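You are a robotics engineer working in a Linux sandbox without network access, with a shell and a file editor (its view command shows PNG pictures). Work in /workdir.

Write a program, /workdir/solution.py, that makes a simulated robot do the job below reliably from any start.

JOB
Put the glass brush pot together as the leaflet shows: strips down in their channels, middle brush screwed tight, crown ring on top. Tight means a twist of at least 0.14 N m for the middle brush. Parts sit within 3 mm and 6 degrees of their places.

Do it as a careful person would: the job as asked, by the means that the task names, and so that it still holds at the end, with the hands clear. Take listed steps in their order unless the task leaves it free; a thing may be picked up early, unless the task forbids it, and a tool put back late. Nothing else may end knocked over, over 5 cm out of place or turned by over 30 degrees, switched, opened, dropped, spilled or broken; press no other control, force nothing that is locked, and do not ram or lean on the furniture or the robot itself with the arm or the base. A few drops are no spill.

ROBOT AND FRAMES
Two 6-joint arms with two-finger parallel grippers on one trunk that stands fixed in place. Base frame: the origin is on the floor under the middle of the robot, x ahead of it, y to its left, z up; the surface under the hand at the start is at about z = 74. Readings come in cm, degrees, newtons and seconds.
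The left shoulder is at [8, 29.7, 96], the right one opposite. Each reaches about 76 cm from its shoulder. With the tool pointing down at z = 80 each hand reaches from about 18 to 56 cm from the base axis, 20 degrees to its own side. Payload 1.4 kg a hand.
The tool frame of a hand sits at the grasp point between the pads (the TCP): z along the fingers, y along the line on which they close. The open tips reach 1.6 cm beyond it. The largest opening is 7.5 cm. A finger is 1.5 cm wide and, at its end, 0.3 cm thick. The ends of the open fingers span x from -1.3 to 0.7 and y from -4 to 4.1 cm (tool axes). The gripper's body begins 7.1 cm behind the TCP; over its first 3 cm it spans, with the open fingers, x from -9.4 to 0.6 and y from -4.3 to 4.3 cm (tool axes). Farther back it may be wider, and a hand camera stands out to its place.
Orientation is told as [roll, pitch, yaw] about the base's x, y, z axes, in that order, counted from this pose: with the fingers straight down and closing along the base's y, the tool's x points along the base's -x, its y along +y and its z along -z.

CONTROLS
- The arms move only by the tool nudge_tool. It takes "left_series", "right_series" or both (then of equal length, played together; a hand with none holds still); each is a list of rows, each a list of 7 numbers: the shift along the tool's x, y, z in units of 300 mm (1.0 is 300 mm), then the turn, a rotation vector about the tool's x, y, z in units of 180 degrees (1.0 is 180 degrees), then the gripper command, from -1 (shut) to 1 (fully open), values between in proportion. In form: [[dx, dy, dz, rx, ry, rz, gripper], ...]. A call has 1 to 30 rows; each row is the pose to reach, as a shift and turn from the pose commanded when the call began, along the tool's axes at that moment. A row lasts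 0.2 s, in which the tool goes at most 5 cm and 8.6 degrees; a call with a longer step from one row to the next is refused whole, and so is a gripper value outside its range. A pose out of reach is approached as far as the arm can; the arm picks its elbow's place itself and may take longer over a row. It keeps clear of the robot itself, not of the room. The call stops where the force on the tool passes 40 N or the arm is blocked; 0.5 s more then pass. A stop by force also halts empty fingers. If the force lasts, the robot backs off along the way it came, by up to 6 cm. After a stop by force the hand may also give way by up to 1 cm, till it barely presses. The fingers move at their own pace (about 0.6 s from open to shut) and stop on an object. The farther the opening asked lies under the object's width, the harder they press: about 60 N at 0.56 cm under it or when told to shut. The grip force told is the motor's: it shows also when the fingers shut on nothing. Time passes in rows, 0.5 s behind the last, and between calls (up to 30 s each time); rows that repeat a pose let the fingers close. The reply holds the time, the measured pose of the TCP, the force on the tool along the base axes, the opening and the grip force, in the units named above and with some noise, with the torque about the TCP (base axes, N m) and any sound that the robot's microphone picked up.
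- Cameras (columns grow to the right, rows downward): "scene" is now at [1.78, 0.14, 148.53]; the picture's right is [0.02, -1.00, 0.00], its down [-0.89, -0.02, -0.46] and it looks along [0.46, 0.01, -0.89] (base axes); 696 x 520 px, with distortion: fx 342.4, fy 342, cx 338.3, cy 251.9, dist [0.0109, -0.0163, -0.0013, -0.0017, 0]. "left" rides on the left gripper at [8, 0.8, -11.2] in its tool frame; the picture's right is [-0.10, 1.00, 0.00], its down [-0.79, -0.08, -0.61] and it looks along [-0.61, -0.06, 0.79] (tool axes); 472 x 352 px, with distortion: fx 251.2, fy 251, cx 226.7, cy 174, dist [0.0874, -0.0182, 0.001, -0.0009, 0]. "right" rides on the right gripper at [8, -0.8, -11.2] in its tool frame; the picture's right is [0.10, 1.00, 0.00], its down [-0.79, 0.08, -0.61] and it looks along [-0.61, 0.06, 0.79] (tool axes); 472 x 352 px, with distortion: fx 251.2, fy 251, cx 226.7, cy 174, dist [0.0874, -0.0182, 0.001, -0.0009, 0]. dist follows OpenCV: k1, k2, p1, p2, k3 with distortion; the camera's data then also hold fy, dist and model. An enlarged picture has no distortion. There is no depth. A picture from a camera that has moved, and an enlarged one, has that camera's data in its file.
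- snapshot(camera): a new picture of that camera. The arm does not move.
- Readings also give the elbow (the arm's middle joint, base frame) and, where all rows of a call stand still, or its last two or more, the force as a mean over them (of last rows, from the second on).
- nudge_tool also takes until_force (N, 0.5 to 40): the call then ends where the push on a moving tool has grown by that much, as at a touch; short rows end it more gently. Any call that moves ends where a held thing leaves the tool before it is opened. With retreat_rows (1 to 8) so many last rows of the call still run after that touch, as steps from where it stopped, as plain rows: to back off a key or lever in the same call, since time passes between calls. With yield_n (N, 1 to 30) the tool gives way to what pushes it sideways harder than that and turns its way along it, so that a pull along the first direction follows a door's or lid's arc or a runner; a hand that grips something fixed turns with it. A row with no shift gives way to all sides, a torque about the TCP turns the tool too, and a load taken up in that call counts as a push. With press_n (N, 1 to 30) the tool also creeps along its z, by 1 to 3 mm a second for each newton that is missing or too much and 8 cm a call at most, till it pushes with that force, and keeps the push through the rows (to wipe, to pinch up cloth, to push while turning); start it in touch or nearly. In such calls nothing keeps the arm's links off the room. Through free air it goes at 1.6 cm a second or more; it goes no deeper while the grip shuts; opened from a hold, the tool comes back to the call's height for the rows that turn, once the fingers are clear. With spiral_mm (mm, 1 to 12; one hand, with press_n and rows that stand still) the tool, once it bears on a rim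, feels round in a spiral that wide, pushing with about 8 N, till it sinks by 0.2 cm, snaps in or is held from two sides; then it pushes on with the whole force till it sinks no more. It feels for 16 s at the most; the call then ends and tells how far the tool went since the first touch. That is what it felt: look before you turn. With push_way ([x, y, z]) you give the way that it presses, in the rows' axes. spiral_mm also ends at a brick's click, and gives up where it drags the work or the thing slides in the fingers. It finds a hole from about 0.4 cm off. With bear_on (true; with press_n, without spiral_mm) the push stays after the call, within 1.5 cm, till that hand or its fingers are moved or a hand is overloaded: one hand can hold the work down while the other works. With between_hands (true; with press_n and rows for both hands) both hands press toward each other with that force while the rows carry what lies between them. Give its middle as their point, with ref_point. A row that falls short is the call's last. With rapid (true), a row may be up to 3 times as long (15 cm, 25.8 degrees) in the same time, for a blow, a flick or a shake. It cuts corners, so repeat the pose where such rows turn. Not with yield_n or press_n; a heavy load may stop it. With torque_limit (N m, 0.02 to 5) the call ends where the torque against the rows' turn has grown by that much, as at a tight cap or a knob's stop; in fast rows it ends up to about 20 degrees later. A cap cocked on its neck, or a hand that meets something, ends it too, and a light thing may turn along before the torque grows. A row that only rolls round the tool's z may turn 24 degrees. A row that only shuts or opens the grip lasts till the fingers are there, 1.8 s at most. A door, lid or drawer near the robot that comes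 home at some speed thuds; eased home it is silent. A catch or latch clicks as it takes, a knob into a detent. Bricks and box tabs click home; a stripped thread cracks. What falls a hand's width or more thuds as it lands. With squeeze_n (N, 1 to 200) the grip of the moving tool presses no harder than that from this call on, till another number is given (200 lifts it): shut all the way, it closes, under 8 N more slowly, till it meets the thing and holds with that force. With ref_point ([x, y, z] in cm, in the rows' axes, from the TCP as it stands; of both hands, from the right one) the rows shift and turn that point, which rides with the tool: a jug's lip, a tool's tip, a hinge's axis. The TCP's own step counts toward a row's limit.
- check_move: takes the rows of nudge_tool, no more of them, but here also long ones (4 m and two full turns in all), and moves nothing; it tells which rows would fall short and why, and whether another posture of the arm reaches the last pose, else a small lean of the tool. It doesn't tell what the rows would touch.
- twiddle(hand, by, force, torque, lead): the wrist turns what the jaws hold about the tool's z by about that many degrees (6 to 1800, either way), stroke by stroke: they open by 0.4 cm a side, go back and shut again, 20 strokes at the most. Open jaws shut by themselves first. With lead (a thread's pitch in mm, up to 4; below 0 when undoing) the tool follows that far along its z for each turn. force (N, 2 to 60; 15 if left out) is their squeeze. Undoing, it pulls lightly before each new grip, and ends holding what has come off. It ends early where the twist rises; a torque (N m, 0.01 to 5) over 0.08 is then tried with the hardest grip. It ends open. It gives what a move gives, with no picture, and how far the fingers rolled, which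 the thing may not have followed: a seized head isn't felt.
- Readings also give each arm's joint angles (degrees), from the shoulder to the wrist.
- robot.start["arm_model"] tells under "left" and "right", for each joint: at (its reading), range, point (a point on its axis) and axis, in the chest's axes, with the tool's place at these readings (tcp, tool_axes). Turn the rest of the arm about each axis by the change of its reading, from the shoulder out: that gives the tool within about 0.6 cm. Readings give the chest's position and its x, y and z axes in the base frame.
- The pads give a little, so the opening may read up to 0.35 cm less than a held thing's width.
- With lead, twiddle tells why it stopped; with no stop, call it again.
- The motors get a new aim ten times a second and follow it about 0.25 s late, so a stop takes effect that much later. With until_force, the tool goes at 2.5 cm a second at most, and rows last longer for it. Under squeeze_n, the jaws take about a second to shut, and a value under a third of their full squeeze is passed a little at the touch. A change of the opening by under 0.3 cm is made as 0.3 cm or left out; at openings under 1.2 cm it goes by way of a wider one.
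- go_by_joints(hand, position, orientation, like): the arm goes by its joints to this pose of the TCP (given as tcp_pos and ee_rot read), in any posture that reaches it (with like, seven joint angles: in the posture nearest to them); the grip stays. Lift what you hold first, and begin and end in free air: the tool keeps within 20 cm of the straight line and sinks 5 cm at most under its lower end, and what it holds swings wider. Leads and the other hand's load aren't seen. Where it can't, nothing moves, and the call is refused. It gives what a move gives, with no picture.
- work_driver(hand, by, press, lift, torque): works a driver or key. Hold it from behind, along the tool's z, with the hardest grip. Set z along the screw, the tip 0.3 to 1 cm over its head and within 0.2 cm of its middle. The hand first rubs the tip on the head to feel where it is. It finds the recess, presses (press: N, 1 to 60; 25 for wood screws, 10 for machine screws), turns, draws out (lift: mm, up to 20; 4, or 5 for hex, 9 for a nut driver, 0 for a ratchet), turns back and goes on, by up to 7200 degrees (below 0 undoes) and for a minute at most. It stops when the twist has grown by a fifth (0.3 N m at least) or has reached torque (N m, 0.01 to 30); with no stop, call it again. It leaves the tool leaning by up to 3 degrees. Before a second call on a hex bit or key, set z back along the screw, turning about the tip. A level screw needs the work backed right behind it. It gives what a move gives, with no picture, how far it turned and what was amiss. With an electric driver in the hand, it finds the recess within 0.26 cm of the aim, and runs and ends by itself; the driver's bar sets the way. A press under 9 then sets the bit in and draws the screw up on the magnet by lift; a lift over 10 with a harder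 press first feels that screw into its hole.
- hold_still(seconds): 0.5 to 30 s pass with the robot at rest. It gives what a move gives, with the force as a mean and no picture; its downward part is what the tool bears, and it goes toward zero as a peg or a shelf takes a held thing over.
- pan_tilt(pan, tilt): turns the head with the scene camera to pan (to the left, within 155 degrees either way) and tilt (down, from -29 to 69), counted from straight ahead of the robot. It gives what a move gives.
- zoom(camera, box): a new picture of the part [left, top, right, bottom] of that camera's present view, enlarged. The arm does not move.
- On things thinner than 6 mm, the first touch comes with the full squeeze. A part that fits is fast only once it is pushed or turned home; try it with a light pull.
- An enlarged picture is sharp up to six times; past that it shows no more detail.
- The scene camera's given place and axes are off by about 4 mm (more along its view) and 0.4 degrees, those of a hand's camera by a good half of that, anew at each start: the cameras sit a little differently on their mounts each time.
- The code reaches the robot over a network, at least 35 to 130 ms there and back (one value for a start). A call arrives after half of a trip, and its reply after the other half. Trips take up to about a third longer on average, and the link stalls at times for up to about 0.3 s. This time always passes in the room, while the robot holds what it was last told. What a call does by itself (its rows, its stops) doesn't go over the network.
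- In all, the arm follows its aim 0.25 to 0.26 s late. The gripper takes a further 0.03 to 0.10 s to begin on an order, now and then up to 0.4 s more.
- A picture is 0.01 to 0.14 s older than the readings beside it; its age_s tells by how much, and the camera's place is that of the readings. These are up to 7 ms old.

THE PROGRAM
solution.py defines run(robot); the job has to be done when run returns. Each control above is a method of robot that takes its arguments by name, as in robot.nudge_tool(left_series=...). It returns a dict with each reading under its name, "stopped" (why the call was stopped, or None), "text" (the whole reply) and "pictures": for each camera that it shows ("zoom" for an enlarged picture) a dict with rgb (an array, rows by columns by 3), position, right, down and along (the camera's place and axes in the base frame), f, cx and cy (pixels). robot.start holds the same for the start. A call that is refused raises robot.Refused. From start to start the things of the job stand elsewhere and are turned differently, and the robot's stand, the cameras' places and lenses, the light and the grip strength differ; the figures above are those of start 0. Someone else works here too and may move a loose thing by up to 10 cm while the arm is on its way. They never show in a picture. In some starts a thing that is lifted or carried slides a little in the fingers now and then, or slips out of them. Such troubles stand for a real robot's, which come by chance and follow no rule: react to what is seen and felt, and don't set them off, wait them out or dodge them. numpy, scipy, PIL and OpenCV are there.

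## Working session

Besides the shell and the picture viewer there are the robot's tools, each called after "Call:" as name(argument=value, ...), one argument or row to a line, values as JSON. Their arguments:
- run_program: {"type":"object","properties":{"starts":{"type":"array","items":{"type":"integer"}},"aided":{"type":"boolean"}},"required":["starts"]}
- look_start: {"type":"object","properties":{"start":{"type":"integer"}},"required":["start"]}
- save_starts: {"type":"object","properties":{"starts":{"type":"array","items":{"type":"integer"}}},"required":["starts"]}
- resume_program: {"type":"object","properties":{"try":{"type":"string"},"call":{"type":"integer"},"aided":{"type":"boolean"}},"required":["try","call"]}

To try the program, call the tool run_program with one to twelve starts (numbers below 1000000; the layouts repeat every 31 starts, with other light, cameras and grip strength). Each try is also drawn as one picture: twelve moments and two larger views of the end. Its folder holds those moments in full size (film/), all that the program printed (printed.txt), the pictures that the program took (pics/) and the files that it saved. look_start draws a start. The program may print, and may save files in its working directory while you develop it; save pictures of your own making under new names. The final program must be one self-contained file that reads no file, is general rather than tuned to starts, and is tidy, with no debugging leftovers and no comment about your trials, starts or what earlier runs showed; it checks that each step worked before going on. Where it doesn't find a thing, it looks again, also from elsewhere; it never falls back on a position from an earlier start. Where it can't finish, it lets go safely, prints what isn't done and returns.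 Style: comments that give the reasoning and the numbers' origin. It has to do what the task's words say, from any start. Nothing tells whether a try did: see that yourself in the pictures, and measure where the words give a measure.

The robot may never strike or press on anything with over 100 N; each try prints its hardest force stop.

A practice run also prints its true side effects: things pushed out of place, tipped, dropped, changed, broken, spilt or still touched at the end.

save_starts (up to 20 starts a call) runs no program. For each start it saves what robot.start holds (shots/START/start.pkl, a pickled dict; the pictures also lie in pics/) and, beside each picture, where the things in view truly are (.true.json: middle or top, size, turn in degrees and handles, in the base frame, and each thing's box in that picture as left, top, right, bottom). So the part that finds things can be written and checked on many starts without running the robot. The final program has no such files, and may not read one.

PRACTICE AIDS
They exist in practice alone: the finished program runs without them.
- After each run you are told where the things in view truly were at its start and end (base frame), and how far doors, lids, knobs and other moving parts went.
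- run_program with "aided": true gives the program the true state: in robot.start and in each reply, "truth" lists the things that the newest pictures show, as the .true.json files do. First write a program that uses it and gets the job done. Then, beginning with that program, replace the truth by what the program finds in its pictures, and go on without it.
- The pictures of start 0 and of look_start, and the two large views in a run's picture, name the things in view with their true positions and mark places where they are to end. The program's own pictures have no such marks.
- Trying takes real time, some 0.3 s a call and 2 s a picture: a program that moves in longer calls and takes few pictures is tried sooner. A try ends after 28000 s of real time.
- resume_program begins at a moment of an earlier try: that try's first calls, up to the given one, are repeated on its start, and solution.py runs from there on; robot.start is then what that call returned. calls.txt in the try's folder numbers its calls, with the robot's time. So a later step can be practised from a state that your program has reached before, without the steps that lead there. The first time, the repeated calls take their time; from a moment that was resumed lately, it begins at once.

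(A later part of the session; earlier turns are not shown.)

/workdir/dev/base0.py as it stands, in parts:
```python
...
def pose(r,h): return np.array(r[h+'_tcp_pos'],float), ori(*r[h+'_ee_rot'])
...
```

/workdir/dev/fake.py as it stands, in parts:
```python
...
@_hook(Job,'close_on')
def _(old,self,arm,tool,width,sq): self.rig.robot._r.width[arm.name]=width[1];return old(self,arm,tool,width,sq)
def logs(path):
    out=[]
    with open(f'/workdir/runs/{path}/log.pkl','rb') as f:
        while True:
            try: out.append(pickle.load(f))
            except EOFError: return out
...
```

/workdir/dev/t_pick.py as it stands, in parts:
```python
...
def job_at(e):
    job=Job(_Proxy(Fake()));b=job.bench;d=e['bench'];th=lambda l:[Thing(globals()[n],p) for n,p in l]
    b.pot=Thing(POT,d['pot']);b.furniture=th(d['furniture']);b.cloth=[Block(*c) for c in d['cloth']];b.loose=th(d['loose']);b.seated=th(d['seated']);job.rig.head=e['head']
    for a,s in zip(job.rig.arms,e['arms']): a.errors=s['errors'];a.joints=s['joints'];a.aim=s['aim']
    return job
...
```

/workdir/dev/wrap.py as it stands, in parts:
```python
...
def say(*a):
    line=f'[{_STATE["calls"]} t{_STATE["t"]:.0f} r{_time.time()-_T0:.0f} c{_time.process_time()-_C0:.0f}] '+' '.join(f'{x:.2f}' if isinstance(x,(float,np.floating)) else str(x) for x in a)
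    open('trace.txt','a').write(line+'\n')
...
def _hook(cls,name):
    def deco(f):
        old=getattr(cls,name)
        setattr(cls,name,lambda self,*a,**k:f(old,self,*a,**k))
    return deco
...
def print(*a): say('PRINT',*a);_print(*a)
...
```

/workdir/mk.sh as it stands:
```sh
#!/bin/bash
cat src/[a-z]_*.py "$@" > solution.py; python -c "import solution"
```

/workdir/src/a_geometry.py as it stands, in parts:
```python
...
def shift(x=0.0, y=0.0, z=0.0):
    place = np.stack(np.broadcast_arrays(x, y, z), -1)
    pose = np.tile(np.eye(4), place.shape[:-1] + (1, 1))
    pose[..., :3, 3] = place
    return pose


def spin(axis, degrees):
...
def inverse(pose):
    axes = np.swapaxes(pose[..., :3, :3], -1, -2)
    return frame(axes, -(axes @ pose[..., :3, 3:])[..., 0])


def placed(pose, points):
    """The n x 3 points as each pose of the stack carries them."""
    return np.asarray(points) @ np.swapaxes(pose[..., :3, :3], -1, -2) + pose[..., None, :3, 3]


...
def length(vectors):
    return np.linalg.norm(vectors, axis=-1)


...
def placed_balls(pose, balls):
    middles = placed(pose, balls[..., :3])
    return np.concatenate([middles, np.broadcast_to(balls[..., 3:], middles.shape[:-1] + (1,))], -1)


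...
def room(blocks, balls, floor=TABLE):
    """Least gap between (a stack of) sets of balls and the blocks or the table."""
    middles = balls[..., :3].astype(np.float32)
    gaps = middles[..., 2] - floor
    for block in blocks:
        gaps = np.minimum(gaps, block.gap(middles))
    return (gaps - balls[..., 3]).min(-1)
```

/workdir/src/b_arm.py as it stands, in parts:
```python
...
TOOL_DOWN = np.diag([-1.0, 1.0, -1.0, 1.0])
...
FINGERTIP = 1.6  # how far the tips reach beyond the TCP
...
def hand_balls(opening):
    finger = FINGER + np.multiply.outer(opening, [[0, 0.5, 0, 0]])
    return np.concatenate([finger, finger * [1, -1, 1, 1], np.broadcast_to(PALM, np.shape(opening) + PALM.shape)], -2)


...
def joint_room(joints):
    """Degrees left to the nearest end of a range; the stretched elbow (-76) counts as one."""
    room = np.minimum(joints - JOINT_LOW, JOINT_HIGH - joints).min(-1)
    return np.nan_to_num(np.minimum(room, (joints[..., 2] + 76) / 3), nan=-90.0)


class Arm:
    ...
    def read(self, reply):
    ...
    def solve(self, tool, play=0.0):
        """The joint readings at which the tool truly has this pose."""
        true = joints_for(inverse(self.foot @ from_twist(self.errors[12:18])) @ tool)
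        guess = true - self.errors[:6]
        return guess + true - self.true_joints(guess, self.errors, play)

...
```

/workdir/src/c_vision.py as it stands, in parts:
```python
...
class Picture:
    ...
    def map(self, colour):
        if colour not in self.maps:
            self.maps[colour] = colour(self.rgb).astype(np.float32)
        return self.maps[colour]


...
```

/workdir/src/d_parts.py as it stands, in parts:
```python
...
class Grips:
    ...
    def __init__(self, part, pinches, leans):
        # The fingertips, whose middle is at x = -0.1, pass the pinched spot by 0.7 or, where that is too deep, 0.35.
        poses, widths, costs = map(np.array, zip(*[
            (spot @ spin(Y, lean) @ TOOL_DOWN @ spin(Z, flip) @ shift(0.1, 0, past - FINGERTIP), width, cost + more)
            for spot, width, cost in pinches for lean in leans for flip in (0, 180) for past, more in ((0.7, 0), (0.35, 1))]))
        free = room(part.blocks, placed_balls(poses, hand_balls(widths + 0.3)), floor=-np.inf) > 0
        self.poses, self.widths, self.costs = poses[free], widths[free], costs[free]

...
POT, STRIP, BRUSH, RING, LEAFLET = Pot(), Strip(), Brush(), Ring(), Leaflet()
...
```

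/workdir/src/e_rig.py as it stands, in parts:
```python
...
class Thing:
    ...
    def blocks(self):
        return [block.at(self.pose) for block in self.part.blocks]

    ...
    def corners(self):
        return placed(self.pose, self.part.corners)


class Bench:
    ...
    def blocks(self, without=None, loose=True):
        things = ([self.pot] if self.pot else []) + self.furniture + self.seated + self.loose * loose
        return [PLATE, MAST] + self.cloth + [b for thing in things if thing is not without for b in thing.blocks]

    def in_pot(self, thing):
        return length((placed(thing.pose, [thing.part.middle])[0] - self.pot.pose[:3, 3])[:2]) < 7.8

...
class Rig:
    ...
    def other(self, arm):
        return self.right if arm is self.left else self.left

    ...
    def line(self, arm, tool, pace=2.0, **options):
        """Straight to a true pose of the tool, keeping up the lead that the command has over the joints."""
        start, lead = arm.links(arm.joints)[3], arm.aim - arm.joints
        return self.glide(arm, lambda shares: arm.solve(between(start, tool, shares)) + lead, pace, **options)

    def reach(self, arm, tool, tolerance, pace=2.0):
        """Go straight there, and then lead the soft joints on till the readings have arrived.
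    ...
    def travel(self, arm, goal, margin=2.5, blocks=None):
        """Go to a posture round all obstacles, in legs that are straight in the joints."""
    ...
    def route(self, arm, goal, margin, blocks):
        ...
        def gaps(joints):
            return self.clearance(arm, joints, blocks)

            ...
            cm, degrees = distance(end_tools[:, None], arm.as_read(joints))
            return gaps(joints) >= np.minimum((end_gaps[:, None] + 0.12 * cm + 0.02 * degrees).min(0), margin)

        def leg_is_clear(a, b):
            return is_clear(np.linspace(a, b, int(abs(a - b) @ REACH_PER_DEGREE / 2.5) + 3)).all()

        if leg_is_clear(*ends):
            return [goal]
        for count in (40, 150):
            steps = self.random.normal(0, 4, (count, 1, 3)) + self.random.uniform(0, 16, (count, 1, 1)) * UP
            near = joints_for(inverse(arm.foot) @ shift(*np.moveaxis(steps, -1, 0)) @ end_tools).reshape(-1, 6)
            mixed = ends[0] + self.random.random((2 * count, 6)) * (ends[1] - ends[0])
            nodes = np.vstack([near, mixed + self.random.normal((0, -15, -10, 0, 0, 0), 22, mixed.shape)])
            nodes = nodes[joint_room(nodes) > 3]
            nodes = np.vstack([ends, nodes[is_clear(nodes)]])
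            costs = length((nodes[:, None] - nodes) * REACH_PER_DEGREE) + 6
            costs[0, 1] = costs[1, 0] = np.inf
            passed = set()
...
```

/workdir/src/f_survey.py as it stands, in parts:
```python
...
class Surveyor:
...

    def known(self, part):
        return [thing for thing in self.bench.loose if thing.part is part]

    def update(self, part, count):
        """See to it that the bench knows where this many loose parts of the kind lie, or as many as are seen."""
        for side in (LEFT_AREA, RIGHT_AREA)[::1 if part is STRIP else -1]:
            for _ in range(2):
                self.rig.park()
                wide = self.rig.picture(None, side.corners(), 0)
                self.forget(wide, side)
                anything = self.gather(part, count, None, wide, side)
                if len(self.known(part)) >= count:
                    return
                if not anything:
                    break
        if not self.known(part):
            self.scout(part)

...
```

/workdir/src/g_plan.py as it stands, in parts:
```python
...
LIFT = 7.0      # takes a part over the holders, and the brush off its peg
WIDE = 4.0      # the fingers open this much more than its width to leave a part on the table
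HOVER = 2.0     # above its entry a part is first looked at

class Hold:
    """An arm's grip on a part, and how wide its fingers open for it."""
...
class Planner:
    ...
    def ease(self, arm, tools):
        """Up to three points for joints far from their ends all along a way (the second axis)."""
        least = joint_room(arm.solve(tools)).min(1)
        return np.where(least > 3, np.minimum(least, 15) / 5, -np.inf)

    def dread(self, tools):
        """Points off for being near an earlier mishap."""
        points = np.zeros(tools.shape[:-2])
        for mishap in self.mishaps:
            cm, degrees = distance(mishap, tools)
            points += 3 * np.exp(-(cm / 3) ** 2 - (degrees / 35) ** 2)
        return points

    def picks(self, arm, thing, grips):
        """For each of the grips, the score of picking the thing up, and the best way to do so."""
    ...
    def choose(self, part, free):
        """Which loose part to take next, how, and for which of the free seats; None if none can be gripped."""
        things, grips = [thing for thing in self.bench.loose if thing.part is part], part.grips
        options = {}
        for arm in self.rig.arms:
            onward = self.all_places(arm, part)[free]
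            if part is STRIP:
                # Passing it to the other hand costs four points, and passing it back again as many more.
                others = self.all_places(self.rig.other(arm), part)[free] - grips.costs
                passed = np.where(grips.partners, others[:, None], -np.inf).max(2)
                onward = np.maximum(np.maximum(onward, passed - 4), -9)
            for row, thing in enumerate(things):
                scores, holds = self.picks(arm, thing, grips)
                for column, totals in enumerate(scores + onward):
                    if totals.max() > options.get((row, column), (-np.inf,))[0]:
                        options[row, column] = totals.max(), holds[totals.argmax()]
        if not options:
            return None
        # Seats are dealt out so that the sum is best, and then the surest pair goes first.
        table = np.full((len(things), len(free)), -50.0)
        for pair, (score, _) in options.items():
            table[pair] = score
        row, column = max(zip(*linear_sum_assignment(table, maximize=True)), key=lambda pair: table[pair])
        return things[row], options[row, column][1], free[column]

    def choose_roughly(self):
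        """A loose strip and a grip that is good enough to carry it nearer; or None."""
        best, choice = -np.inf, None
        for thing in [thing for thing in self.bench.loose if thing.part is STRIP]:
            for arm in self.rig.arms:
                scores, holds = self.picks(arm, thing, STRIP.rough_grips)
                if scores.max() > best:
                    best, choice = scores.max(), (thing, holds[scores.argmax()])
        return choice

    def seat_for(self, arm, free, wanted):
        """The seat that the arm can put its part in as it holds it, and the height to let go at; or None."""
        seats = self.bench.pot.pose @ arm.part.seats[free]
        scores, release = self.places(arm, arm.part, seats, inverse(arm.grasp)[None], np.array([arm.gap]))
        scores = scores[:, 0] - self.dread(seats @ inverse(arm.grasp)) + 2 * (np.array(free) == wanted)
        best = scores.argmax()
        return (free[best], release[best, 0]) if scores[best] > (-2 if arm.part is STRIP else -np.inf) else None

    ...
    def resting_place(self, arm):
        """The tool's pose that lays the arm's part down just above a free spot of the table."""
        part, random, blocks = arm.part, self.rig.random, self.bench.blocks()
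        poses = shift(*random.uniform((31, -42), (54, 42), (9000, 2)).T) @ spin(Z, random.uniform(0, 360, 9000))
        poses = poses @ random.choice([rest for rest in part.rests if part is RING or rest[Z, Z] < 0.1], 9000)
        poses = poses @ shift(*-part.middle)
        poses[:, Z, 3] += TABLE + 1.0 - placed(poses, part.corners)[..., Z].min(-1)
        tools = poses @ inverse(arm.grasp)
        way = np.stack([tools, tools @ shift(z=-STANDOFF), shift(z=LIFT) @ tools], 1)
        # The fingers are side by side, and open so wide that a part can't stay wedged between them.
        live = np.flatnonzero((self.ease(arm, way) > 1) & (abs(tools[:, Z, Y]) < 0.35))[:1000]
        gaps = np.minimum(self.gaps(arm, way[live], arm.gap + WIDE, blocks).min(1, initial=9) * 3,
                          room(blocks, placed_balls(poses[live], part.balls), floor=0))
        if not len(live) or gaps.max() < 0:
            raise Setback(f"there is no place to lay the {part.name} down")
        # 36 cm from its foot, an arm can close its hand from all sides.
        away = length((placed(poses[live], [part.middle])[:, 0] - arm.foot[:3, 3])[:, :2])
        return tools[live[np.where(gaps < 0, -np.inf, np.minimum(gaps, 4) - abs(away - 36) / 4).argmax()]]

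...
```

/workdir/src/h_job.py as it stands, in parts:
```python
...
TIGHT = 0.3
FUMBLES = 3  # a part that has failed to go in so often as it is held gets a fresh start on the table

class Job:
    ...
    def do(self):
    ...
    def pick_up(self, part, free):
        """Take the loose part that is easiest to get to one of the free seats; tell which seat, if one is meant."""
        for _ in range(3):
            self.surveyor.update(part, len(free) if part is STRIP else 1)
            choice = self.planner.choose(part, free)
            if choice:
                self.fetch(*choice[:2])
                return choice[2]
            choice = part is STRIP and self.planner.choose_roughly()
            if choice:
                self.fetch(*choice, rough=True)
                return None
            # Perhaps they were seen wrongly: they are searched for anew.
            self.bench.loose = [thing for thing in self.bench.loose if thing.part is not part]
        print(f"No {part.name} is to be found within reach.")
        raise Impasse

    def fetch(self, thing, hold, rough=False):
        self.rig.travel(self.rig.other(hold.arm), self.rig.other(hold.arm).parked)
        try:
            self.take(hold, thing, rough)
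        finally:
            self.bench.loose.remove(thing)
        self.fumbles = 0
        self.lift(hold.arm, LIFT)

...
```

```bash
cd /workdir; cat > dev/e23.py <<'E'
from dev.ed import *
sub('d','''        free = room(part.blocks, placed_balls(poses, hand_balls(widths + 0.3)), floor=-np.inf) > 0
        self.poses, self.widths, self.costs = poses[free], widths[free], costs[free]''','''        shut, wide = (room(part.blocks, placed_balls(poses, hand_balls(widths + more)), -np.inf) for more in (0.3, 2.0))
        # The open fingers arrive up to 0.4 off, and mustn't then come down on the part itself.
        free = (shut > 0) & (wide > 0.35)
        self.poses, self.widths, self.costs = poses[free], widths[free], (costs + 4 * np.maximum(0.6 - wide, 0))[free]''')
E
./py dev/e23.py; ./py - <<'E'
from dev.lib import *
print([len(p.grips.poses) for p in (STRIP,BRUSH,RING)],len(STRIP.rough_grips.poses))
E
grep -B14 -A6 "out of reach" runs/017_start0/trace.txt | cut -c1-190; grep -B8 -A8 "no free way" runs/017_start6/trace.txt | cut -c1-190;  grep -B3 -A5 "where it was" runs/017_start0/trace.txt | cut -c1-190
```

```text
[598, 30, 10] 7548
[142 t208 r574 c65]   pot now [ 0.   -0.02  0.  ] [0. 0. 0.] share 0.91 tried 337.00
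[143 t208 r580 c68] SEATS strip [0, 1, 2, 5] 0.00/0/0.00 0.00/0/0.00 0.00/0/0.00 0.88/29/0.03 0.97/31/0.05 0.00/0/0.00
[145 t213 r591 c69] TAKE  left STRIP [51.76 45.55 75.12] w1.3 z12.3 lean45 open 3.70 q [  17.   33.   45. -123.    7.   -8.]
[147 t216 r600 c69]   recog STRIP [-0.05  0.22 -0.05] [-0.1 -0.3  1. ] share 0.79 [81.] like 5.67 sd [0.03 0.14 0.16]
[149 t219 r604 c70]   reach left 2 calls, off [-0.04 -0.07 -0.05] 0.30 F [-0.8 -1.7  0.2]
[150 t220 r607 c70]   reach left 1 calls, off [-0.05  0.08  0.07] 0.40 F [-0.4 -0.6  3.4]
[151 t221 r610 c70]   gap 1.21
[152 t223 r616 c70] LINE UP left [44.08 -4.37 75.8 ] q [ -60.   45.  -36.  -18.   44. -107.]
[155 t230 r640 c70]   pot now [ 0.    0.03 -0.  ] [-0.  -0.   0.4] share 0.36 tried 55.00
[157 t236 r658 c73] cal right 8 before [-0.   -0.06  0.06] [ 0.  -0.1  0.2] after [ 0.   -0.03  0.02] [-0.  -0.1  0.1]
[159 t236 r663 c74]   recog STRIP [-0.95 -5.5   0.36] [-19.8   2.2   0.3] share 0.06 [7. 0.] like -6.70 sd [0.58 0.34 0.22]
[159 t236 r664 c75]   recog STRIP [ -0.31 -12.04   5.91] [-60.4  -0.5  -2.5] share 0.92 [110.  49.] like 8.53 sd [0.02 0.01 0.03]
[159 t236 r664 c75]   held off seat [ -0.19 -11.99   7.77] [-60.1  -0.6  -2.1] vs truth [-0.02  0.09  0.04]
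[159 t236 r664 c75]   reach left 0 calls, off [-0.42 -0.24 -0.16] 60.14 F [-1.4  2.4 -1.5]
[159 t236 r664 c75] PRINT Setback: the way is out of reach.
[163 t248 r692 c75]   pot now [ 0.   -0.01  0.  ] [ 0.  0. -0.] share 0.91 tried 337.00
[164 t248 r697 c78] SEATS strip [0, 1, 2, 5] 0.00/0/0.00 0.00/0/0.00 0.00/0/0.00 0.88/29/0.03 0.94/30/0.04 0.00/0/0.00
[165 t256 r712 c79] TAKE  right STRIP [32.86 14.95 92.83] w3.1 z8.9 lean90 open 5.50 q [ 48.  27.   3. -76.  47.  47.]
[168 t259 r726 c80]   recog STRIP [-0.15 -0.23  0.  ] [-0.7  0.4 -0.7] share 0.68 [61. 55.] like 14.21 sd [0.02 0.18 0.11]
[169 t261 r732 c80]   reach right 1 calls, off [ 0.02 -0.1   0.03] 0.45 F [-1.  -2.3  0.2]
[170 t263 r738 c80]   reach right 1 calls, off [-0.03 -0.09  0.06] 0.21 F [-1.  -3.9 -1.1]
[237 t387 r1139 c104]   released at 0.00
[240 t393 r1148 c105]   pot now [-0.  0.  0.] [-0.  -0.   0.1] share 0.85 tried 293.00
[241 t393 r1155 c108] SEATS strip [4, 5] 0.76/25/-0.09 1.00/30/-0.12 0.94/31/-0.11 0.91/32/-0.00 0.00/0/0.00 0.00/0/0.00
[245 t402 r1166 c109] TAKE  left STRIP [33.52  6.58 75.61] w2.4 z6.0 lean75 open 3.80 q [ -52.   35.   29.  -65.   12. -108.]
[249 t408 r1177 c110]   recog STRIP [-0.1  -0.15 -0.01] [-0.1 -0.2  0.1] share 0.91 [42.] like 9.86 sd [0.26 0.02 0.05]
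[250 t410 r1178 c110]   reach left 1 calls, off [ 0.01 -0.06  0.08] 0.49 F [-1.2  0.   0.8]
[252 t413 r1181 c110]   reach left 2 calls, off [-0.04 -0.01  0.14] 0.10 F [-2.  -1.3  1.9]
[253 t414 r1182 c110]   gap 2.29
[254 t416 r1215 c131] PRINT Setback: no free way for the left arm.
[257 t444 r1271 c131]   pot now [-0. -0. -0.] [-0.  -0.   0.1] share 0.86 tried 291.00
[258 t444 r1277 c134] SEATS strip [4, 5] 0.76/25/-0.09 1.00/30/-0.12 0.94/31/-0.11 0.89/31/-0.00 0.00/0/0.00 0.00/0/0.00
[259 t453 r1291 c135] TAKE  right STRIP [55.64 21.71 91.55] w2.4 z12.2 lean45 open 4.80 q [  36.   49.  -13. -114.   48.   46.]
[262 t457 r1302 c136]   recog STRIP [-0.19  0.16 -0.01] [0.4 0.5 0.3] share 0.88 [91. 44.] like 5.40 sd [0.13 0.02 0.04]
[263 t460 r1307 c136]   reach right 1 calls, off [ 0.08 -0.16  0.19] 0.52 F [-2.1 -1.4  0.3]
[264 t461 r1310 c136]   reach right 1 calls, off [ 0.11 -0.06  0.02] 0.30 F [-5.3 -5.5  1. ]
[265 t463 r1313 c136]   gap 2.32
[268 t469 r1325 c136] LINE UP right [39.95 -6.01 75.8 ] q [ 30.  -1.  20. -64.  17.  19.]
[330 t502 r1368 c137] located STRIP [36.83 47.5  74.99] z [0.24 0.97 0.  ] x [ 0.97 -0.24 -0.08] share 0.94 like 21.50
[330 t502 r1368 c137] TAKE  left STRIP [36.69 47.71 75.15] w1.3 z12.2 lean75 open 3.70 q [ 42.  61. -22. -25.  -4.  27.]
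[332 t507 r1375 c138]   recog STRIP [0. 0. 0.] [0. 0. 0.] share 0.00 [0.] like -10.26 sd [0.49 0.49 0.36]
[332 t507 r1375 c138] PRINT Setback: the strip isn't where it was.
[334 t510 r1380 c138]   pot now [ 0.   -0.01 -0.  ] [ 0.  0. -0.] share 0.80 tried 275.00
[335 t510 r1386 c141] SEATS strip [1] 0.93/28/-0.11 0.00/0/0.00 1.00/38/0.01 0.88/29/0.03 1.00/32/0.03 0.97/32/-0.06
[340 t519 r1405 c146] located STRIP [29.54 45.13 74.83] z [0.24 0.97 0.01] x [ 0.97 -0.24 -0.09] share 0.98 like 25.69
[340 t519 r1406 c147] TAKE  left STRIP [29.56 45.39 75.18] w1.3 z12.2 lean75 open 3.70 q [ 47.  48.   4. -37.  -2.  23.]
[342 t525 r1414 c147]   recog STRIP [-0.18 -0.14 -0.16] [-0.5 -0.6  1. ] share 0.95 [79.] like 7.80 sd [0.03 0.21 0.04]
```

```bash
cd /workdir; cat > dev/e24.py <<'E'
from dev.ed import *
sub('e','''        for count in (40, 150):
''','''        # The net grows, and at last half the margin has to do.
        for count, margin in ((40, margin), (150, margin), (100, margin / 2)):
''')
sub('dev/fake.py','''self.rig.robot._r.width[arm.name]=width[1];''','''self.rig.robot._r.width[arm.name]=width[1] if width[0]==width[1] else 0.35;''')
E
./py dev/e24.py; ./mk.sh dev/wrap.py; (time ./py dev/fake.py 017_start18 017_start12) 2>&1 | tail -20 & (./py dev/fake.py 017_start2 017_start1) 2>&1 | tail; wait
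```

```text
    self.persist(step, setbacks)
    ~~~~~~~~~~~~^^^^^^^^^^^^^^^^
  File "/workdir/src/h_job.py", line 38, in persist
    return step()
  File "/workdir/src/h_job.py", line 27, in <lambda>
    for step, setbacks in ((lambda: self.fit_all(STRIP), 20), (lambda: self.fit_all(BRUSH), 8),
                                    ~~~~~~~~~~~~^^^^^^^
  File "/workdir/src/h_job.py", line 162, in fit_all
    wanted = None if self.holder else self.pick_up(part, free)
                                      ~~~~~~~~~~~~^^^^^^^^^^^^
  File "/workdir/src/h_job.py", line 127, in pick_up
    raise Impasse
Impasse

[178 t233 c36] RESULT 017_start18 5
[497 t418 c81] RESULT 017_start12 8

real	1m30.098s
user	1m5.789s
sys	0m20.749s
    for step, setbacks in ((lambda: self.fit_all(STRIP), 20), (lambda: self.fit_all(BRUSH), 8),
                                    ~~~~~~~~~~~~^^^^^^^
  File "/workdir/src/h_job.py", line 162, in fit_all
    wanted = None if self.holder else self.pick_up(part, free)
                                      ~~~~~~~~~~~~^^^^^^^^^^^^
  File "/workdir/src/h_job.py", line 127, in pick_up
    raise Impasse
Impasse

[571 t342 c87] RESULT 017_start1 5
```

```bash
cd /workdir; cat > dev/t_pick2.py <<'E'
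from dev.t_pick import *
import builtins;P=builtins.print
def desc(h): return 'roll%.0f w%.1f open%.1f z%.1f lean%.0f'%(np.degrees(np.arctan2(h.pose[1,1],h.pose[0,1])),h.width,h.opening,placed(h.pose,[(0,0,.9)])[0,2],np.degrees(np.arccos(-h.pose[2,2])))
for r in sys.argv[1:]:
    e=[e for e in logs(r) if e['kind']=='choose' and e['part']=='STRIP'][0];job=job_at(e);b=job.bench
    for t in list(b.loose):
        if t.part is STRIP:
            keep_=b.loose;b.loose=[t]
            s0=max(job.planner.picks(a,t,STRIP.grips)[0].max() for a in job.rig.arms)
            if s0<2:
                P(r,'strip',placed(t.pose,[STRIP.middle])[0],'z',t.pose[:3,2],'x',t.pose[:3,0],'regular',round(s0,1),'pot',b.pot.pose[:2,3])
                for a in job.rig.arms:
                    s,h=job.planner.picks(a,t,STRIP.rough_grips)
                    for k in np.argsort(-s)[:3]:
                        if s[k]>-np.inf: P('     ',a.name,round(s[k],1),desc(h[k]))
            b.loose=keep_
E
./py dev/t_pick2.py 017_start18 017_start1 017_start12 017_start2 017_start16 017_start6 017_start5 017_start0 016_start7 016_start14
```

```text
017_start18 strip [56.27 19.31 75.45] z [0.15 0.99 0.  ] x [ 0.98 -0.14 -0.1 ] regular -inf pot [ 57.41 -10.83]
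      left 7.2 roll-15 w0.8 open3.2 z0.4 lean90
      left 6.6 roll172 w1.5 open3.9 z12.2 lean90
      left 6.2 roll-15 w0.8 open3.2 z0.3 lean105
      right 3.1 roll142 w1.3 open2.7 z-0.1 lean135
      right 2.9 roll142 w1.3 open2.1 z0.2 lean135
      right 2.9 roll150 w1.0 open3.4 z-0.0 lean120
017_start18 strip [66.52  3.46 75.16] z [-0.39 -0.92  0.01] x [-0.92  0.39 -0.09] regular -inf pot [ 57.41 -10.83]
017_start18 strip [68.05 26.99 75.63] z [-0.03 -1.    0.01] x [-1.    0.03 -0.09] regular -inf pot [ 57.41 -10.83]
      left 2.9 roll30 w1.0 open2.4 z0.4 lean90
      left 2.8 roll37 w1.3 open2.7 z0.3 lean105
      left 2.7 roll30 w1.0 open3.4 z0.3 lean105
017_start1 strip [57.73 27.38 75.68] z [ 0.99 -0.17 -0.  ] x [ 0.15  0.85 -0.5 ] regular -inf pot [ 51.54 -14.85]
      left 7.7 roll-8 w0.6 open3.0 z0.2 lean135
      left 7.7 roll7 w0.6 open3.0 z0.2 lean135
      left 7.7 roll7 w0.6 open3.0 z0.2 lean120
017_start1 strip [52.34 14.38 75.27] z [ 0.27  0.96 -0.  ] x [ 0.96 -0.27 -0.1 ] regular -inf pot [ 51.54 -14.85]
      left 5.8 roll172 w1.5 open2.9 z12.2 lean90
      left 5.5 roll172 w1.5 open3.9 z12.2 lean75
      left 5.3 roll172 w1.4 open3.8 z12.2 lean75
017_start1 strip [58.18 -1.5  75.87] z [0.46 0.88 0.11] x [-0.88  0.47 -0.03] regular -inf pot [ 51.54 -14.85]
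      left 4.3 roll142 w2.4 open4.8 z12.4 lean75
      left 3.8 roll150 w2.3 open4.7 z12.4 lean75
      left 3.2 roll142 w2.4 open3.8 z12.3 lean75
017_start12 strip [72.19 37.04 75.62] z [0.35 0.94 0.  ] x [-0.89  0.33  0.3 ] regular -inf pot [59.9  -6.85]
      left 2.1 roll-83 w2.0 open2.8 z8.4 lean90
      left 2.1 roll-83 w2.0 open2.8 z8.3 lean105
      left 1.9 roll-75 w2.2 open3.0 z8.3 lean105
017_start2 strip [60.76 -5.69 75.73] z [-0.23 -0.97 -0.  ] x [ 0.01 -0.   -1.  ] regular -inf pot [ 52.51 -20.05]
      left 4.7 roll142 w1.7 open3.1 z0.1 lean90
      left 4.7 roll135 w2.0 open3.4 z0.1 lean90
      left 4.6 roll158 w0.8 open2.2 z0.1 lean90
      right 3.2 roll158 w0.8 open2.2 z0.2 lean75
      right 3.1 roll150 w1.0 open2.4 z0.2 lean75
      right 2.4 roll158 w0.8 open1.6 z0.2 lean75
017_start16 strip [64.65 32.47 75.77] z [ 0.13 -0.99 -0.01] x [ 0.02  0.01 -1.  ] regular -inf pot [58.24 -6.3 ]
      left 5.7 roll-60 w2.3 open4.7 z0.3 lean105
      left 5.5 roll-38 w1.3 open3.7 z0.3 lean105
      left 5.4 roll-30 w1.4 open2.8 z0.3 lean105
017_start16 strip [71.52 34.2  75.18] z [ 0.27 -0.96  0.01] x [-0.96 -0.27 -0.08] regular -inf pot [58.24 -6.3 ]
      left 4.2 roll30 w1.0 open3.4 z0.4 lean90
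      left 4.0 roll-150 w1.0 open3.4 z-0.0 lean120
      left 3.9 roll30 w1.0 open2.4 z0.4 lean90
017_start6 strip [65.53 42.43 75.19] z [ 0.09 -1.    0.01] x [-0.99 -0.09 -0.08] regular -inf pot [43.78 -0.45]
      left 5.0 roll-158 w1.7 open4.1 z12.2 lean90
      left 4.2 roll23 w1.7 open4.1 z12.4 lean75
      left 4.2 roll-158 w1.7 open4.1 z12.1 lean105
017_start5 strip [62.37 25.3  75.54] z [0.23 0.97 0.  ] x [ 0.97 -0.23  0.13] regular -inf pot [44.27 -0.77]
      left 6.3 roll172 w0.6 open3.0 z0.1 lean105
      left 6.1 roll-8 w0.5 open2.9 z0.4 lean90
      left 6.0 roll172 w0.5 open2.9 z0.2 lean105
017_start0 strip [60.9  27.25 75.61] z [ 0.35  0.93 -0.09] x [ 0.91 -0.36 -0.21] regular -inf pot [41.48  1.86]
      left 7.1 roll158 w1.1 open3.5 z0.2 lean120
      left 7.1 roll-22 w1.1 open3.5 z0.3 lean105
      left 6.8 roll158 w1.1 open3.5 z0.2 lean105
```

```bash
cd /workdir; cat > dev/t_pick3.py <<'E'
from dev.t_pick import *
import builtins;P=builtins.print
def desc(h): return 'roll%.0f w%.1f open%.1f z%.1f lean%.0f'%(np.degrees(np.arctan2(h.pose[1,1],h.pose[0,1])),h.width,h.opening,placed(h.pose,[(0,0,.9)])[0,2],np.degrees(np.arccos(-h.pose[2,2])))
r=sys.argv[1];xy=np.array(list(map(float,sys.argv[2:4])))
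e=[e for e in logs(r) if e['kind']=='choose' and e['part']=='STRIP'][0];job=job_at(e);b=job.bench
t=min(b.loose,key=lambda t:length(placed(t.pose,[t.part.middle])[0,:2]-xy));b.loose=[t];a=job.rig.left
P('tray',b.furniture[1].pose[:3,3],b.furniture[1].pose[:3,0],'cloth',b.cloth[0].low,b.cloth[0].high,'low',t.corners[:,2].min())
cl,fu=b.cloth,b.furniture
for name,c,f in (('all',cl,fu),('nocloth',[],fu),('noleaflet',cl,fu[1:]),('notray',cl,fu[:1]),('none',[],[])):
    b.cloth,b.furniture=c,f;s,h=job.planner.picks(a,t,STRIP.rough_grips)
    P(name,np.isfinite(s).sum(),[(round(s[k],1),desc(h[k])) for k in np.argsort(-s)[:3] if s[k]>-np.inf])
G=STRIP.rough_grips;tools=t.pose@G.poses;q=a.solve(tools);ok=joint_room(q)>3
P('reachable',ok.sum());fl=room([],placed_balls(tools,hand_balls(G.widths)));fl2=room([],placed_balls(tools,hand_balls(G.widths+1.2)))
for k in np.flatnonzero(ok&(fl>-0.1)):
    way=tools[k]@shift(z=-np.array([0,1.5,3.5,6]))
    P(desc(Hold(a,G.poses[k],G.widths[k],0)),'floor',fl[k].round(2),fl2[k].round(2),'room',joint_room(q[k]).round(),joint_room(a.solve(shift(z=LIFT)@tools[k])).round(),'gap',job.planner.gaps(a,way,G.widths[k]+1.2,b.blocks(without=t)).round(2),q[k].round())
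E
./py dev/t_pick3.py 017_start18 66 3 | head -50
```

```text
tray [55.71 23.57 74.  ] [ 0. -1.  0.] cloth [75.53 11.19 74.  ] [101.82  33.78  76.  ] low 74.0
all 0 []
nocloth 0 []
noleaflet 0 []
notray 5 [(np.float64(2.0), 'roll37 w1.3 open2.7 z0.4 lean90'), (np.float64(1.6), 'roll37 w1.3 open2.1 z0.4 lean90'), (np.float64(1.5), 'roll45 w1.6 open2.4 z0.4 lean90')]
none 5 [(np.float64(2.0), 'roll37 w1.3 open2.7 z0.4 lean90'), (np.float64(1.6), 'roll37 w1.3 open2.1 z0.4 lean90'), (np.float64(1.5), 'roll45 w1.6 open2.4 z0.4 lean90')]
reachable 1039
roll30 w2.0 open0.0 z12.4 lean75 floor 0.56 0.22 room 4.0 -90.0 gap [-1.48 -1.17 -1.46 -1.12] [-29.  83. -65. -49.  17.  97.]
roll-150 w2.0 open0.0 z12.2 lean105 floor 0.28 -0.06 room 5.0 -90.0 gap [-3.1  -2.8  -1.82 -0.41] [-29.  82. -61. -55. -13. -83.]
roll-150 w2.0 open0.0 z12.1 lean105 floor 0.56 0.21 room 6.0 2.0 gap [-2.83 -2.93 -1.54 -0.27] [-29.  80. -58. -56. -13. -83.]
roll-150 w2.3 open0.0 z12.1 lean105 floor -0.07 -0.41 room 5.0 -90.0 gap [-3.14 -2.84 -2.03 -0.34] [-29.  83. -62. -55. -13. -83.]
roll37 w2.4 open0.0 z12.5 lean60 floor 0.08 -0.33 room 8.0 7.0 gap [-2.86 -2.68 -2.71 -3.02] [-34.  79. -52. -62.  36. 103.]
roll37 w2.4 open0.0 z12.3 lean75 floor -0.09 -0.5 room 12.0 12.0 gap [-1.36 -1.8  -2.65 -2.43] [-30.  74. -39. -73.  18.  97.]
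roll37 w2.4 open0.0 z12.4 lean75 floor 0.16 -0.25 room 13.0 12.0 gap [-1.45 -1.68 -2.89 -2.18] [-30.  73. -38. -73.  18.  97.]
roll-143 w2.4 open0.0 z12.2 lean90 floor -0.01 -0.42 room 10.0 10.0 gap [-3.18 -2.54 -2.92 -2.38] [-34.  77. -45. -72.   6. -80.]
roll-143 w2.4 open0.0 z12.2 lean90 floor 0.24 -0.16 room 11.0 10.0 gap [-3.04 -2.57 -2.81 -2.12] [-34.  76. -43. -72.   6. -80.]
roll-143 w2.4 open0.0 z12.2 lean105 floor -0.1 -0.5 room 13.0 12.0 gap [-2.61 -2.63 -2.05 -0.41] [-29.  73. -37. -77. -12. -84.]
roll-143 w2.4 open0.0 z12.1 lean105 floor 0.15 -0.25 room 14.0 13.0 gap [-2.81 -2.51 -1.94 -0.16] [-29.  72. -35. -78. -12. -84.]
roll-143 w2.4 open0.0 z12.0 lean120 floor 0.07 -0.33 room 13.0 12.0 gap [-2.13 -1.2   0.23  2.47] [-24.  74. -37. -77. -31. -87.]
roll-135 w2.5 open0.0 z12.2 lean90 floor -0.1 -0.56 room 15.0 16.0 gap [-2.43 -2.9  -2.85 -2.35] [-34.  73. -30. -90.   7. -81.]
roll37 w1.3 open0.0 z0.4 lean90 floor 0.63 0.23 room 10.0 9.0 gap [0.23 1.33 2.81 3.75] [-13.  78. -47. -71.  -8.  84.]
roll37 w1.3 open0.0 z0.4 lean90 floor 0.89 0.49 room 10.0 10.0 gap [0.48 1.59 3.06 3.82] [-13.  77. -45. -71.  -8.  84.]
roll-143 w1.3 open0.0 z-0.0 lean120 floor 0.71 0.31 room 8.0 7.0 gap [0.31 1.26 2.53 3.31] [-12.  80. -53. -62. -39. -99.]
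roll37 w1.7 open0.0 z0.4 lean90 floor 0.15 -0.25 room 10.0 9.0 gap [-0.26  0.85  2.33  3.72] [-13.  78. -47. -71.  -8.  84.]
roll45 w1.6 open0.0 z0.4 lean90 floor 0.35 -0.11 room 15.0 15.0 gap [-0.11  0.85  2.14  3.75] [-12.  74. -32. -89.  -9.  85.]
roll45 w1.6 open0.0 z0.4 lean90 floor 0.57 0.11 room 15.0 15.0 gap [0.11 1.08 2.36 3.97] [-12.  73. -30. -89.  -9.  85.]
roll45 w1.6 open0.0 z0.3 lean105 floor 0.33 -0.13 room 8.0 9.0 gap [-0.13  0.79  2.03  3.28] [ -8.  84. -52. -76. -27.  82.]
roll45 w1.6 open0.0 z0.3 lean105 floor 0.54 0.08 room 9.0 10.0 gap [0.08 1.01 2.25 3.35] [ -8.  83. -49. -77. -27.  81.]
roll-135 w1.6 open0.0 z-0.0 lean120 floor 0.42 -0.04 room 14.0 14.0 gap [-0.04  0.79  1.9   3.28] [-11.  74. -35. -82. -40. -97.]
roll52 w2.0 open0.0 z0.4 lean90 floor -0.05 -0.55 room 17.0 18.0 gap [-0.55  0.25  1.33  2.67] [ -12.   73.  -24. -104.  -10.   86.]
roll52 w2.0 open0.0 z0.4 lean90 floor 0.14 -0.36 room 18.0 19.0 gap [-0.37  0.44  1.52  2.86] [ -12.   72.  -22. -105.  -10.   86.]
roll52 w2.0 open0.0 z0.3 lean105 floor -0.06 -0.57 room 12.0 14.0 gap [-0.57  0.2   1.24  2.53] [ -8.  81. -39. -94. -29.  83.]
roll52 w2.0 open0.0 z0.3 lean105 floor 0.12 -0.39 room 13.0 14.0 gap [-0.39  0.38  1.42  2.71] [ -8.  80. -37. -95. -29.  83.]
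roll-128 w2.0 open0.0 z-0.0 lean120 floor 0.01 -0.49 room 17.0 18.0 gap [-0.49  0.2   1.12  2.28] [-11.  73. -25. -99. -41. -96.]
roll-128 w2.0 open0.0 z-0.1 lean135 floor -0.03 -0.54 room 10.0 11.0 gap [-0.54  0.02  0.77  1.71] [  -7.   84.  -47.  -81.  -59. -103.]
```

```bash
cd /workdir; cat > dev/e25.py <<'E'
from dev.ed import *
cut('g','    def choose_roughly','    def seat_for','''    def choose_roughly(self, least):
        """A loose strip and a rough grip on it that scores more than the least; or None."""
        choice = None
        for thing in self.bench.known(STRIP):
            for arm in self.rig.arms:
                scores, holds = self.picks(arm, thing, STRIP.rough_grips)
                if scores.max() > least:
                    least, choice = scores.max(), (thing, holds[scores.argmax()])
        return choice

    def choose_sweep(self):
        """A loose strip, an arm, and the ends of a stroke by which its shut fingers push the strip to a better place."""
        best, choice = -np.inf, None
        for thing in self.bench.known(STRIP):
            blocks, balls = self.bench.blocks(without=thing), placed_balls(thing.pose, STRIP.balls)
            spots, behind, heights, askew, slants, turns, rolls = self.rig.random.uniform(
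                (2.5, 1.5, 0.6, -30, 0, 0, 0), (10.5, 5.0, 1.4, 30, 60, 360, 360), (40000, 7)).T
            heading = np.degrees(np.arctan2(*thing.pose[1::-1, Z]))
            ways = spin(Z, heading + askew + np.resize((90, -90), len(spots)))[:, :3, X]
            tips = placed(thing.pose, shift(STRIP.middle[X], 0, spots)[:, :3, 3]) - behind[:, None] * ways
            tips[:, Z] = thing.corners[:, Z].min() + heights
            starts = shift(*tips.T) @ spin(Z, turns) @ spin(Y, slants) @ spin(Z, rolls) @ TOOL_DOWN @ shift(z=-FINGERTIP)
            strokes = shift(*np.multiply.outer(ways.T, [0, SWEEP / 2, SWEEP])) @ starts[:, None]
            # Pushed off its middle, a rod also turns: its radius of gyration is 3.7 cm.
            levers = (spots[:, None] - STRIP.middle[Z]) / 3.7 ** 2
            moves = (1 + levers * (STRIP.balls[:, Z] - STRIP.middle[Z])) / (1 + levers ** 2 * 3.7 ** 2) * (SWEEP - 1)
            for arm in self.rig.arms:
                points = self.ease(arm, np.concatenate([strokes[:, ::2], shift(z=LIFT) @ strokes[:, ::2]], 1))
                live = np.flatnonzero(points > -np.inf)
                live = live[abs(room(thing.blocks, placed_balls(starts[live], hand_balls(0.0)), 0) - 0.9) < 0.4][:600]
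                moved = balls + moves[live, :, None] * np.c_[ways, 0 * spots][live, None]
                gaps, left = self.gaps(arm, strokes[live], 0.0, blocks).min(1, initial=9), room(blocks, moved, 0)
                nearer = -abs(length((moved[..., :3] - arm.foot[:3, 3])[..., :2]) - HANDY).mean(1)
                nearer += abs(length((balls[:, :3] - arm.foot[:3, 3])[:, :2]) - HANDY).mean()
                # The nearer the fingertips start behind the strip, the steeper the face that pushes it.
                scores = points[live] + nearer + 2 * np.minimum(left, 2) + 2 * np.minimum(gaps, 1) - behind[live]
                scores = np.where((gaps > 0.2) & (left > min(room(blocks, balls, 0), 0) - 0.1), scores, -np.inf)
                scores -= self.dread(starts[live])
                if scores.max(initial=-np.inf) > best:
                    best, choice = scores.max(), (thing, arm, *strokes[live[scores.argmax()], ::2])
        return choice

''')
sub('g','''HOVER = 2.0 ''','''SWEEP = 6.0     # length of a stroke that pushes a strip along the table
HANDY = 36.0    # this far from its foot, an arm can close its hand from all sides
HOVER = 2.0 ''')
sub('g','''        # 36 cm from its foot, an arm can close its hand from all sides.
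''','')
sub('g','abs(away - 36)','abs(away - HANDY)')
sub('g','''things, grips = [thing for thing in self.bench.loose if thing.part is part], part.grips''','''things, grips = self.bench.known(part), part.grips''')
cut('f','    def known(self','    def update','')
s=open('src/f_survey.py').read().replace('self.known(','self.bench.known(');open('src/f_survey.py','w').write(s)
sub('e','''    def in_pot(self''','''    def known(self, part):
        return [thing for thing in self.loose if thing.part is part]

    def in_pot(self''')
cut('h','        for _ in range(3):\n            self.surveyor.update','    def fetch','''        planner = self.planner
        for _ in range(5):
            self.surveyor.update(part, len(free) if part is STRIP else 1)
            choice = planner.choose(part, free)
            if choice:
                self.fetch(*choice[:2])
                return choice[2]
            if part is STRIP:
                # A rough grip of under 2.5 points is shallow and has little room to open.
                choice = planner.choose_roughly(ROUGH_LEAST)
                sweep = None if choice else planner.choose_sweep()
                if sweep:
                    self.sweep(*sweep)
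                    continue
                choice = choice or planner.choose_roughly(-np.inf)
            if choice:
                self.fetch(*choice, rough=True)
                return None
            # Perhaps they were seen wrongly: they are searched for anew.
            self.bench.loose = [thing for thing in self.bench.loose if thing.part is not part]
        print(f"No {part.name} is to be found within reach.")
        raise Impasse

    def sweep(self, thing, arm, start, end):
        """Push a strip along the table with shut fingers. Where it ends up is left to the next look."""
        rig, arm.opening, self.attempt = self.rig, 0.0, start
        rig.travel(rig.other(arm), rig.other(arm).parked)
        rig.travel(arm, arm.solve(shift(z=LIFT) @ start))
        self.bench.loose.remove(thing)
        arm.engaged = True
        rig.reach(arm, shift(z=2.5) @ start, 0.3)
        rig.reach(arm, start, 0.3, pace=1.0)
        rig.line(arm, end, pace=0.7)
        rig.line(arm, shift(z=LIFT) @ end)
        arm.engaged = False

''')
sub('h','FUMBLES = 3 ','ROUGH_LEAST = 2.5\nFUMBLES = 3 ')
open('dev/wrap.py','a').write('''
@_hook(Job,'sweep')
def _(old,self,thing,arm,start,end):
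    say('SWEEP',arm.name,placed(thing.pose,[STRIP.middle])[0],'z',thing.pose[:3,2],'tip',placed(inverse(thing.pose)@start,[(0,0,1.6)])[0],'way',(end-start)[:3,3],'dir',start[:3,2],'q',arm.solve(start).round())
    old(self,thing,arm,start,end)
''')
E
./py dev/e25.py; cat > dev/t_sweep.py <<'E'
from dev.t_pick import *
import builtins,time;P=builtins.print
for r in sys.argv[1:]:
    e=[e for e in logs(r) if e['kind']=='choose' and e['part']=='STRIP'][0];job=job_at(e);b=job.bench
    for t in list(b.loose):
        if t.part is STRIP:
            keep_=b.loose;b.loose=[t]
            s0=max(job.planner.picks(a,t,STRIP.grips)[0].max() for a in job.rig.arms)
            if s0<2:
                t0=time.time();c=job.planner.choose_sweep()
                P(r,'strip',placed(t.pose,[STRIP.middle])[0],'z',t.pose[:3,2],'x',t.pose[:3,0],round(time.time()-t0,1))
                if c:
                    thing,arm,start,end=c
                    P('     ',arm.name,'tip',placed(inverse(thing.pose)@start,[(0,0,1.6)])[0],placed(start,[(0,0,1.6)])[0],'way',(end-start)[:3,3],'dir',start[:3,2],'q',arm.solve(start).round())
            b.loose=keep_
E
./py dev/t_sweep.py 017_start18 017_start1 017_start12 017_start2 017_start16 017_start6 017_start5 017_start0
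```

```text
017_start18 strip [56.27 19.31 75.45] z [0.15 0.99 0.  ] x [ 0.98 -0.14 -0.1 ] 2.3
      left tip [ 4.62 -0.26 11.13] [60.35 23.39 75.39] way [-5.86 -1.3   0.  ] dir [ 0.19 -0.02 -0.98] q [-11.  68. -42. -35.   0. -78.]
017_start18 strip [66.52  3.46 75.16] z [-0.39 -0.92  0.01] x [-0.92  0.39 -0.09] 1.3
      left tip [ 3.57 -0.31 11.52] [62.34 -0.21 75.3 ] way [5.97 0.58 0.  ] dir [ 0.7  -0.33 -0.63] q [-25.  63. -15. -97.  -1.  50.]
017_start18 strip [68.05 26.99 75.63] z [-0.03 -1.    0.01] x [-1.    0.03 -0.09] 1.1
017_start1 strip [57.73 27.38 75.68] z [ 0.99 -0.17 -0.  ] x [ 0.15  0.85 -0.5 ] 2.4
      left tip [-1.31 -2.18  7.37] [58.04 24.02 75.04] way [-1.39  5.84  0.  ] dir [ 0.58  0.16 -0.8 ] q [-16.  55.  -6. -78.  19. -39.]
017_start1 strip [52.34 14.38 75.27] z [ 0.27  0.96 -0.  ] x [ 0.96 -0.27 -0.1 ] 3.3
017_start1 strip [58.18 -1.5  75.87] z [0.46 0.88 0.11] x [-0.88  0.47 -0.03] 2.2
      right tip [ 4.38 -0.42  6.7 ] [55.48  0.21 75.39] way [ 5.31 -2.8   0.  ] dir [ 0.68 -0.2  -0.71] q [ 38.  64. -27. -65. -34. -46.]
017_start12 strip [72.19 37.04 75.62] z [0.35 0.94 0.  ] x [-0.89  0.33  0.3 ] 1.6
017_start2 strip [60.76 -5.69 75.73] z [-0.23 -0.97 -0.  ] x [ 0.01 -0.   -1.  ] 2.1
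      right tip [ 1.59 -2.18  4.95] [58.99 -3.69 75.31] way [ 4.5  -3.97  0.  ] dir [ 0.74 -0.29 -0.61] q [ 38.  67. -28. -73. -44. -14.]
017_start16 strip [64.65 32.47 75.77] z [ 0.13 -0.99 -0.01] x [ 0.02  0.01 -1.  ] 2.2
017_start16 strip [71.52 34.2  75.18] z [ 0.27 -0.96  0.01] x [-0.96 -0.27 -0.08] 1.5
017_start6 strip [65.53 42.43 75.19] z [ 0.09 -1.    0.01] x [-0.99 -0.09 -0.08] 1.8
      left tip [ 3.93 -0.29  3.49] [62.51 45.18 75.22] way [5.57 2.24 0.  ] dir [ 0.62  0.32 -0.72] q [  16.   54.    7. -101.    7.  101.]
017_start5 strip [62.37 25.3  75.54] z [0.23 0.97 0.  ] x [ 0.97 -0.23  0.13] 1.6
      left tip [-1.53 -0.1   6.51] [59.73 25.92 75.3 ] way [ 5.55 -2.28  0.  ] dir [ 0.54  0.1  -0.83] q [ -3.  50.  -1. -80.   6.  50.]
017_start0 strip [60.9  27.25 75.61] z [ 0.35  0.93 -0.09] x [ 0.91 -0.36 -0.21] 2.2
      left tip [ 4.47 -0.45  6.78] [64.07 26.32 75.33] way [-4.17  4.31  0.  ] dir [ 0.28  0.15 -0.95] q [ -12.   70.  -41.  -43.   12. -101.]
```

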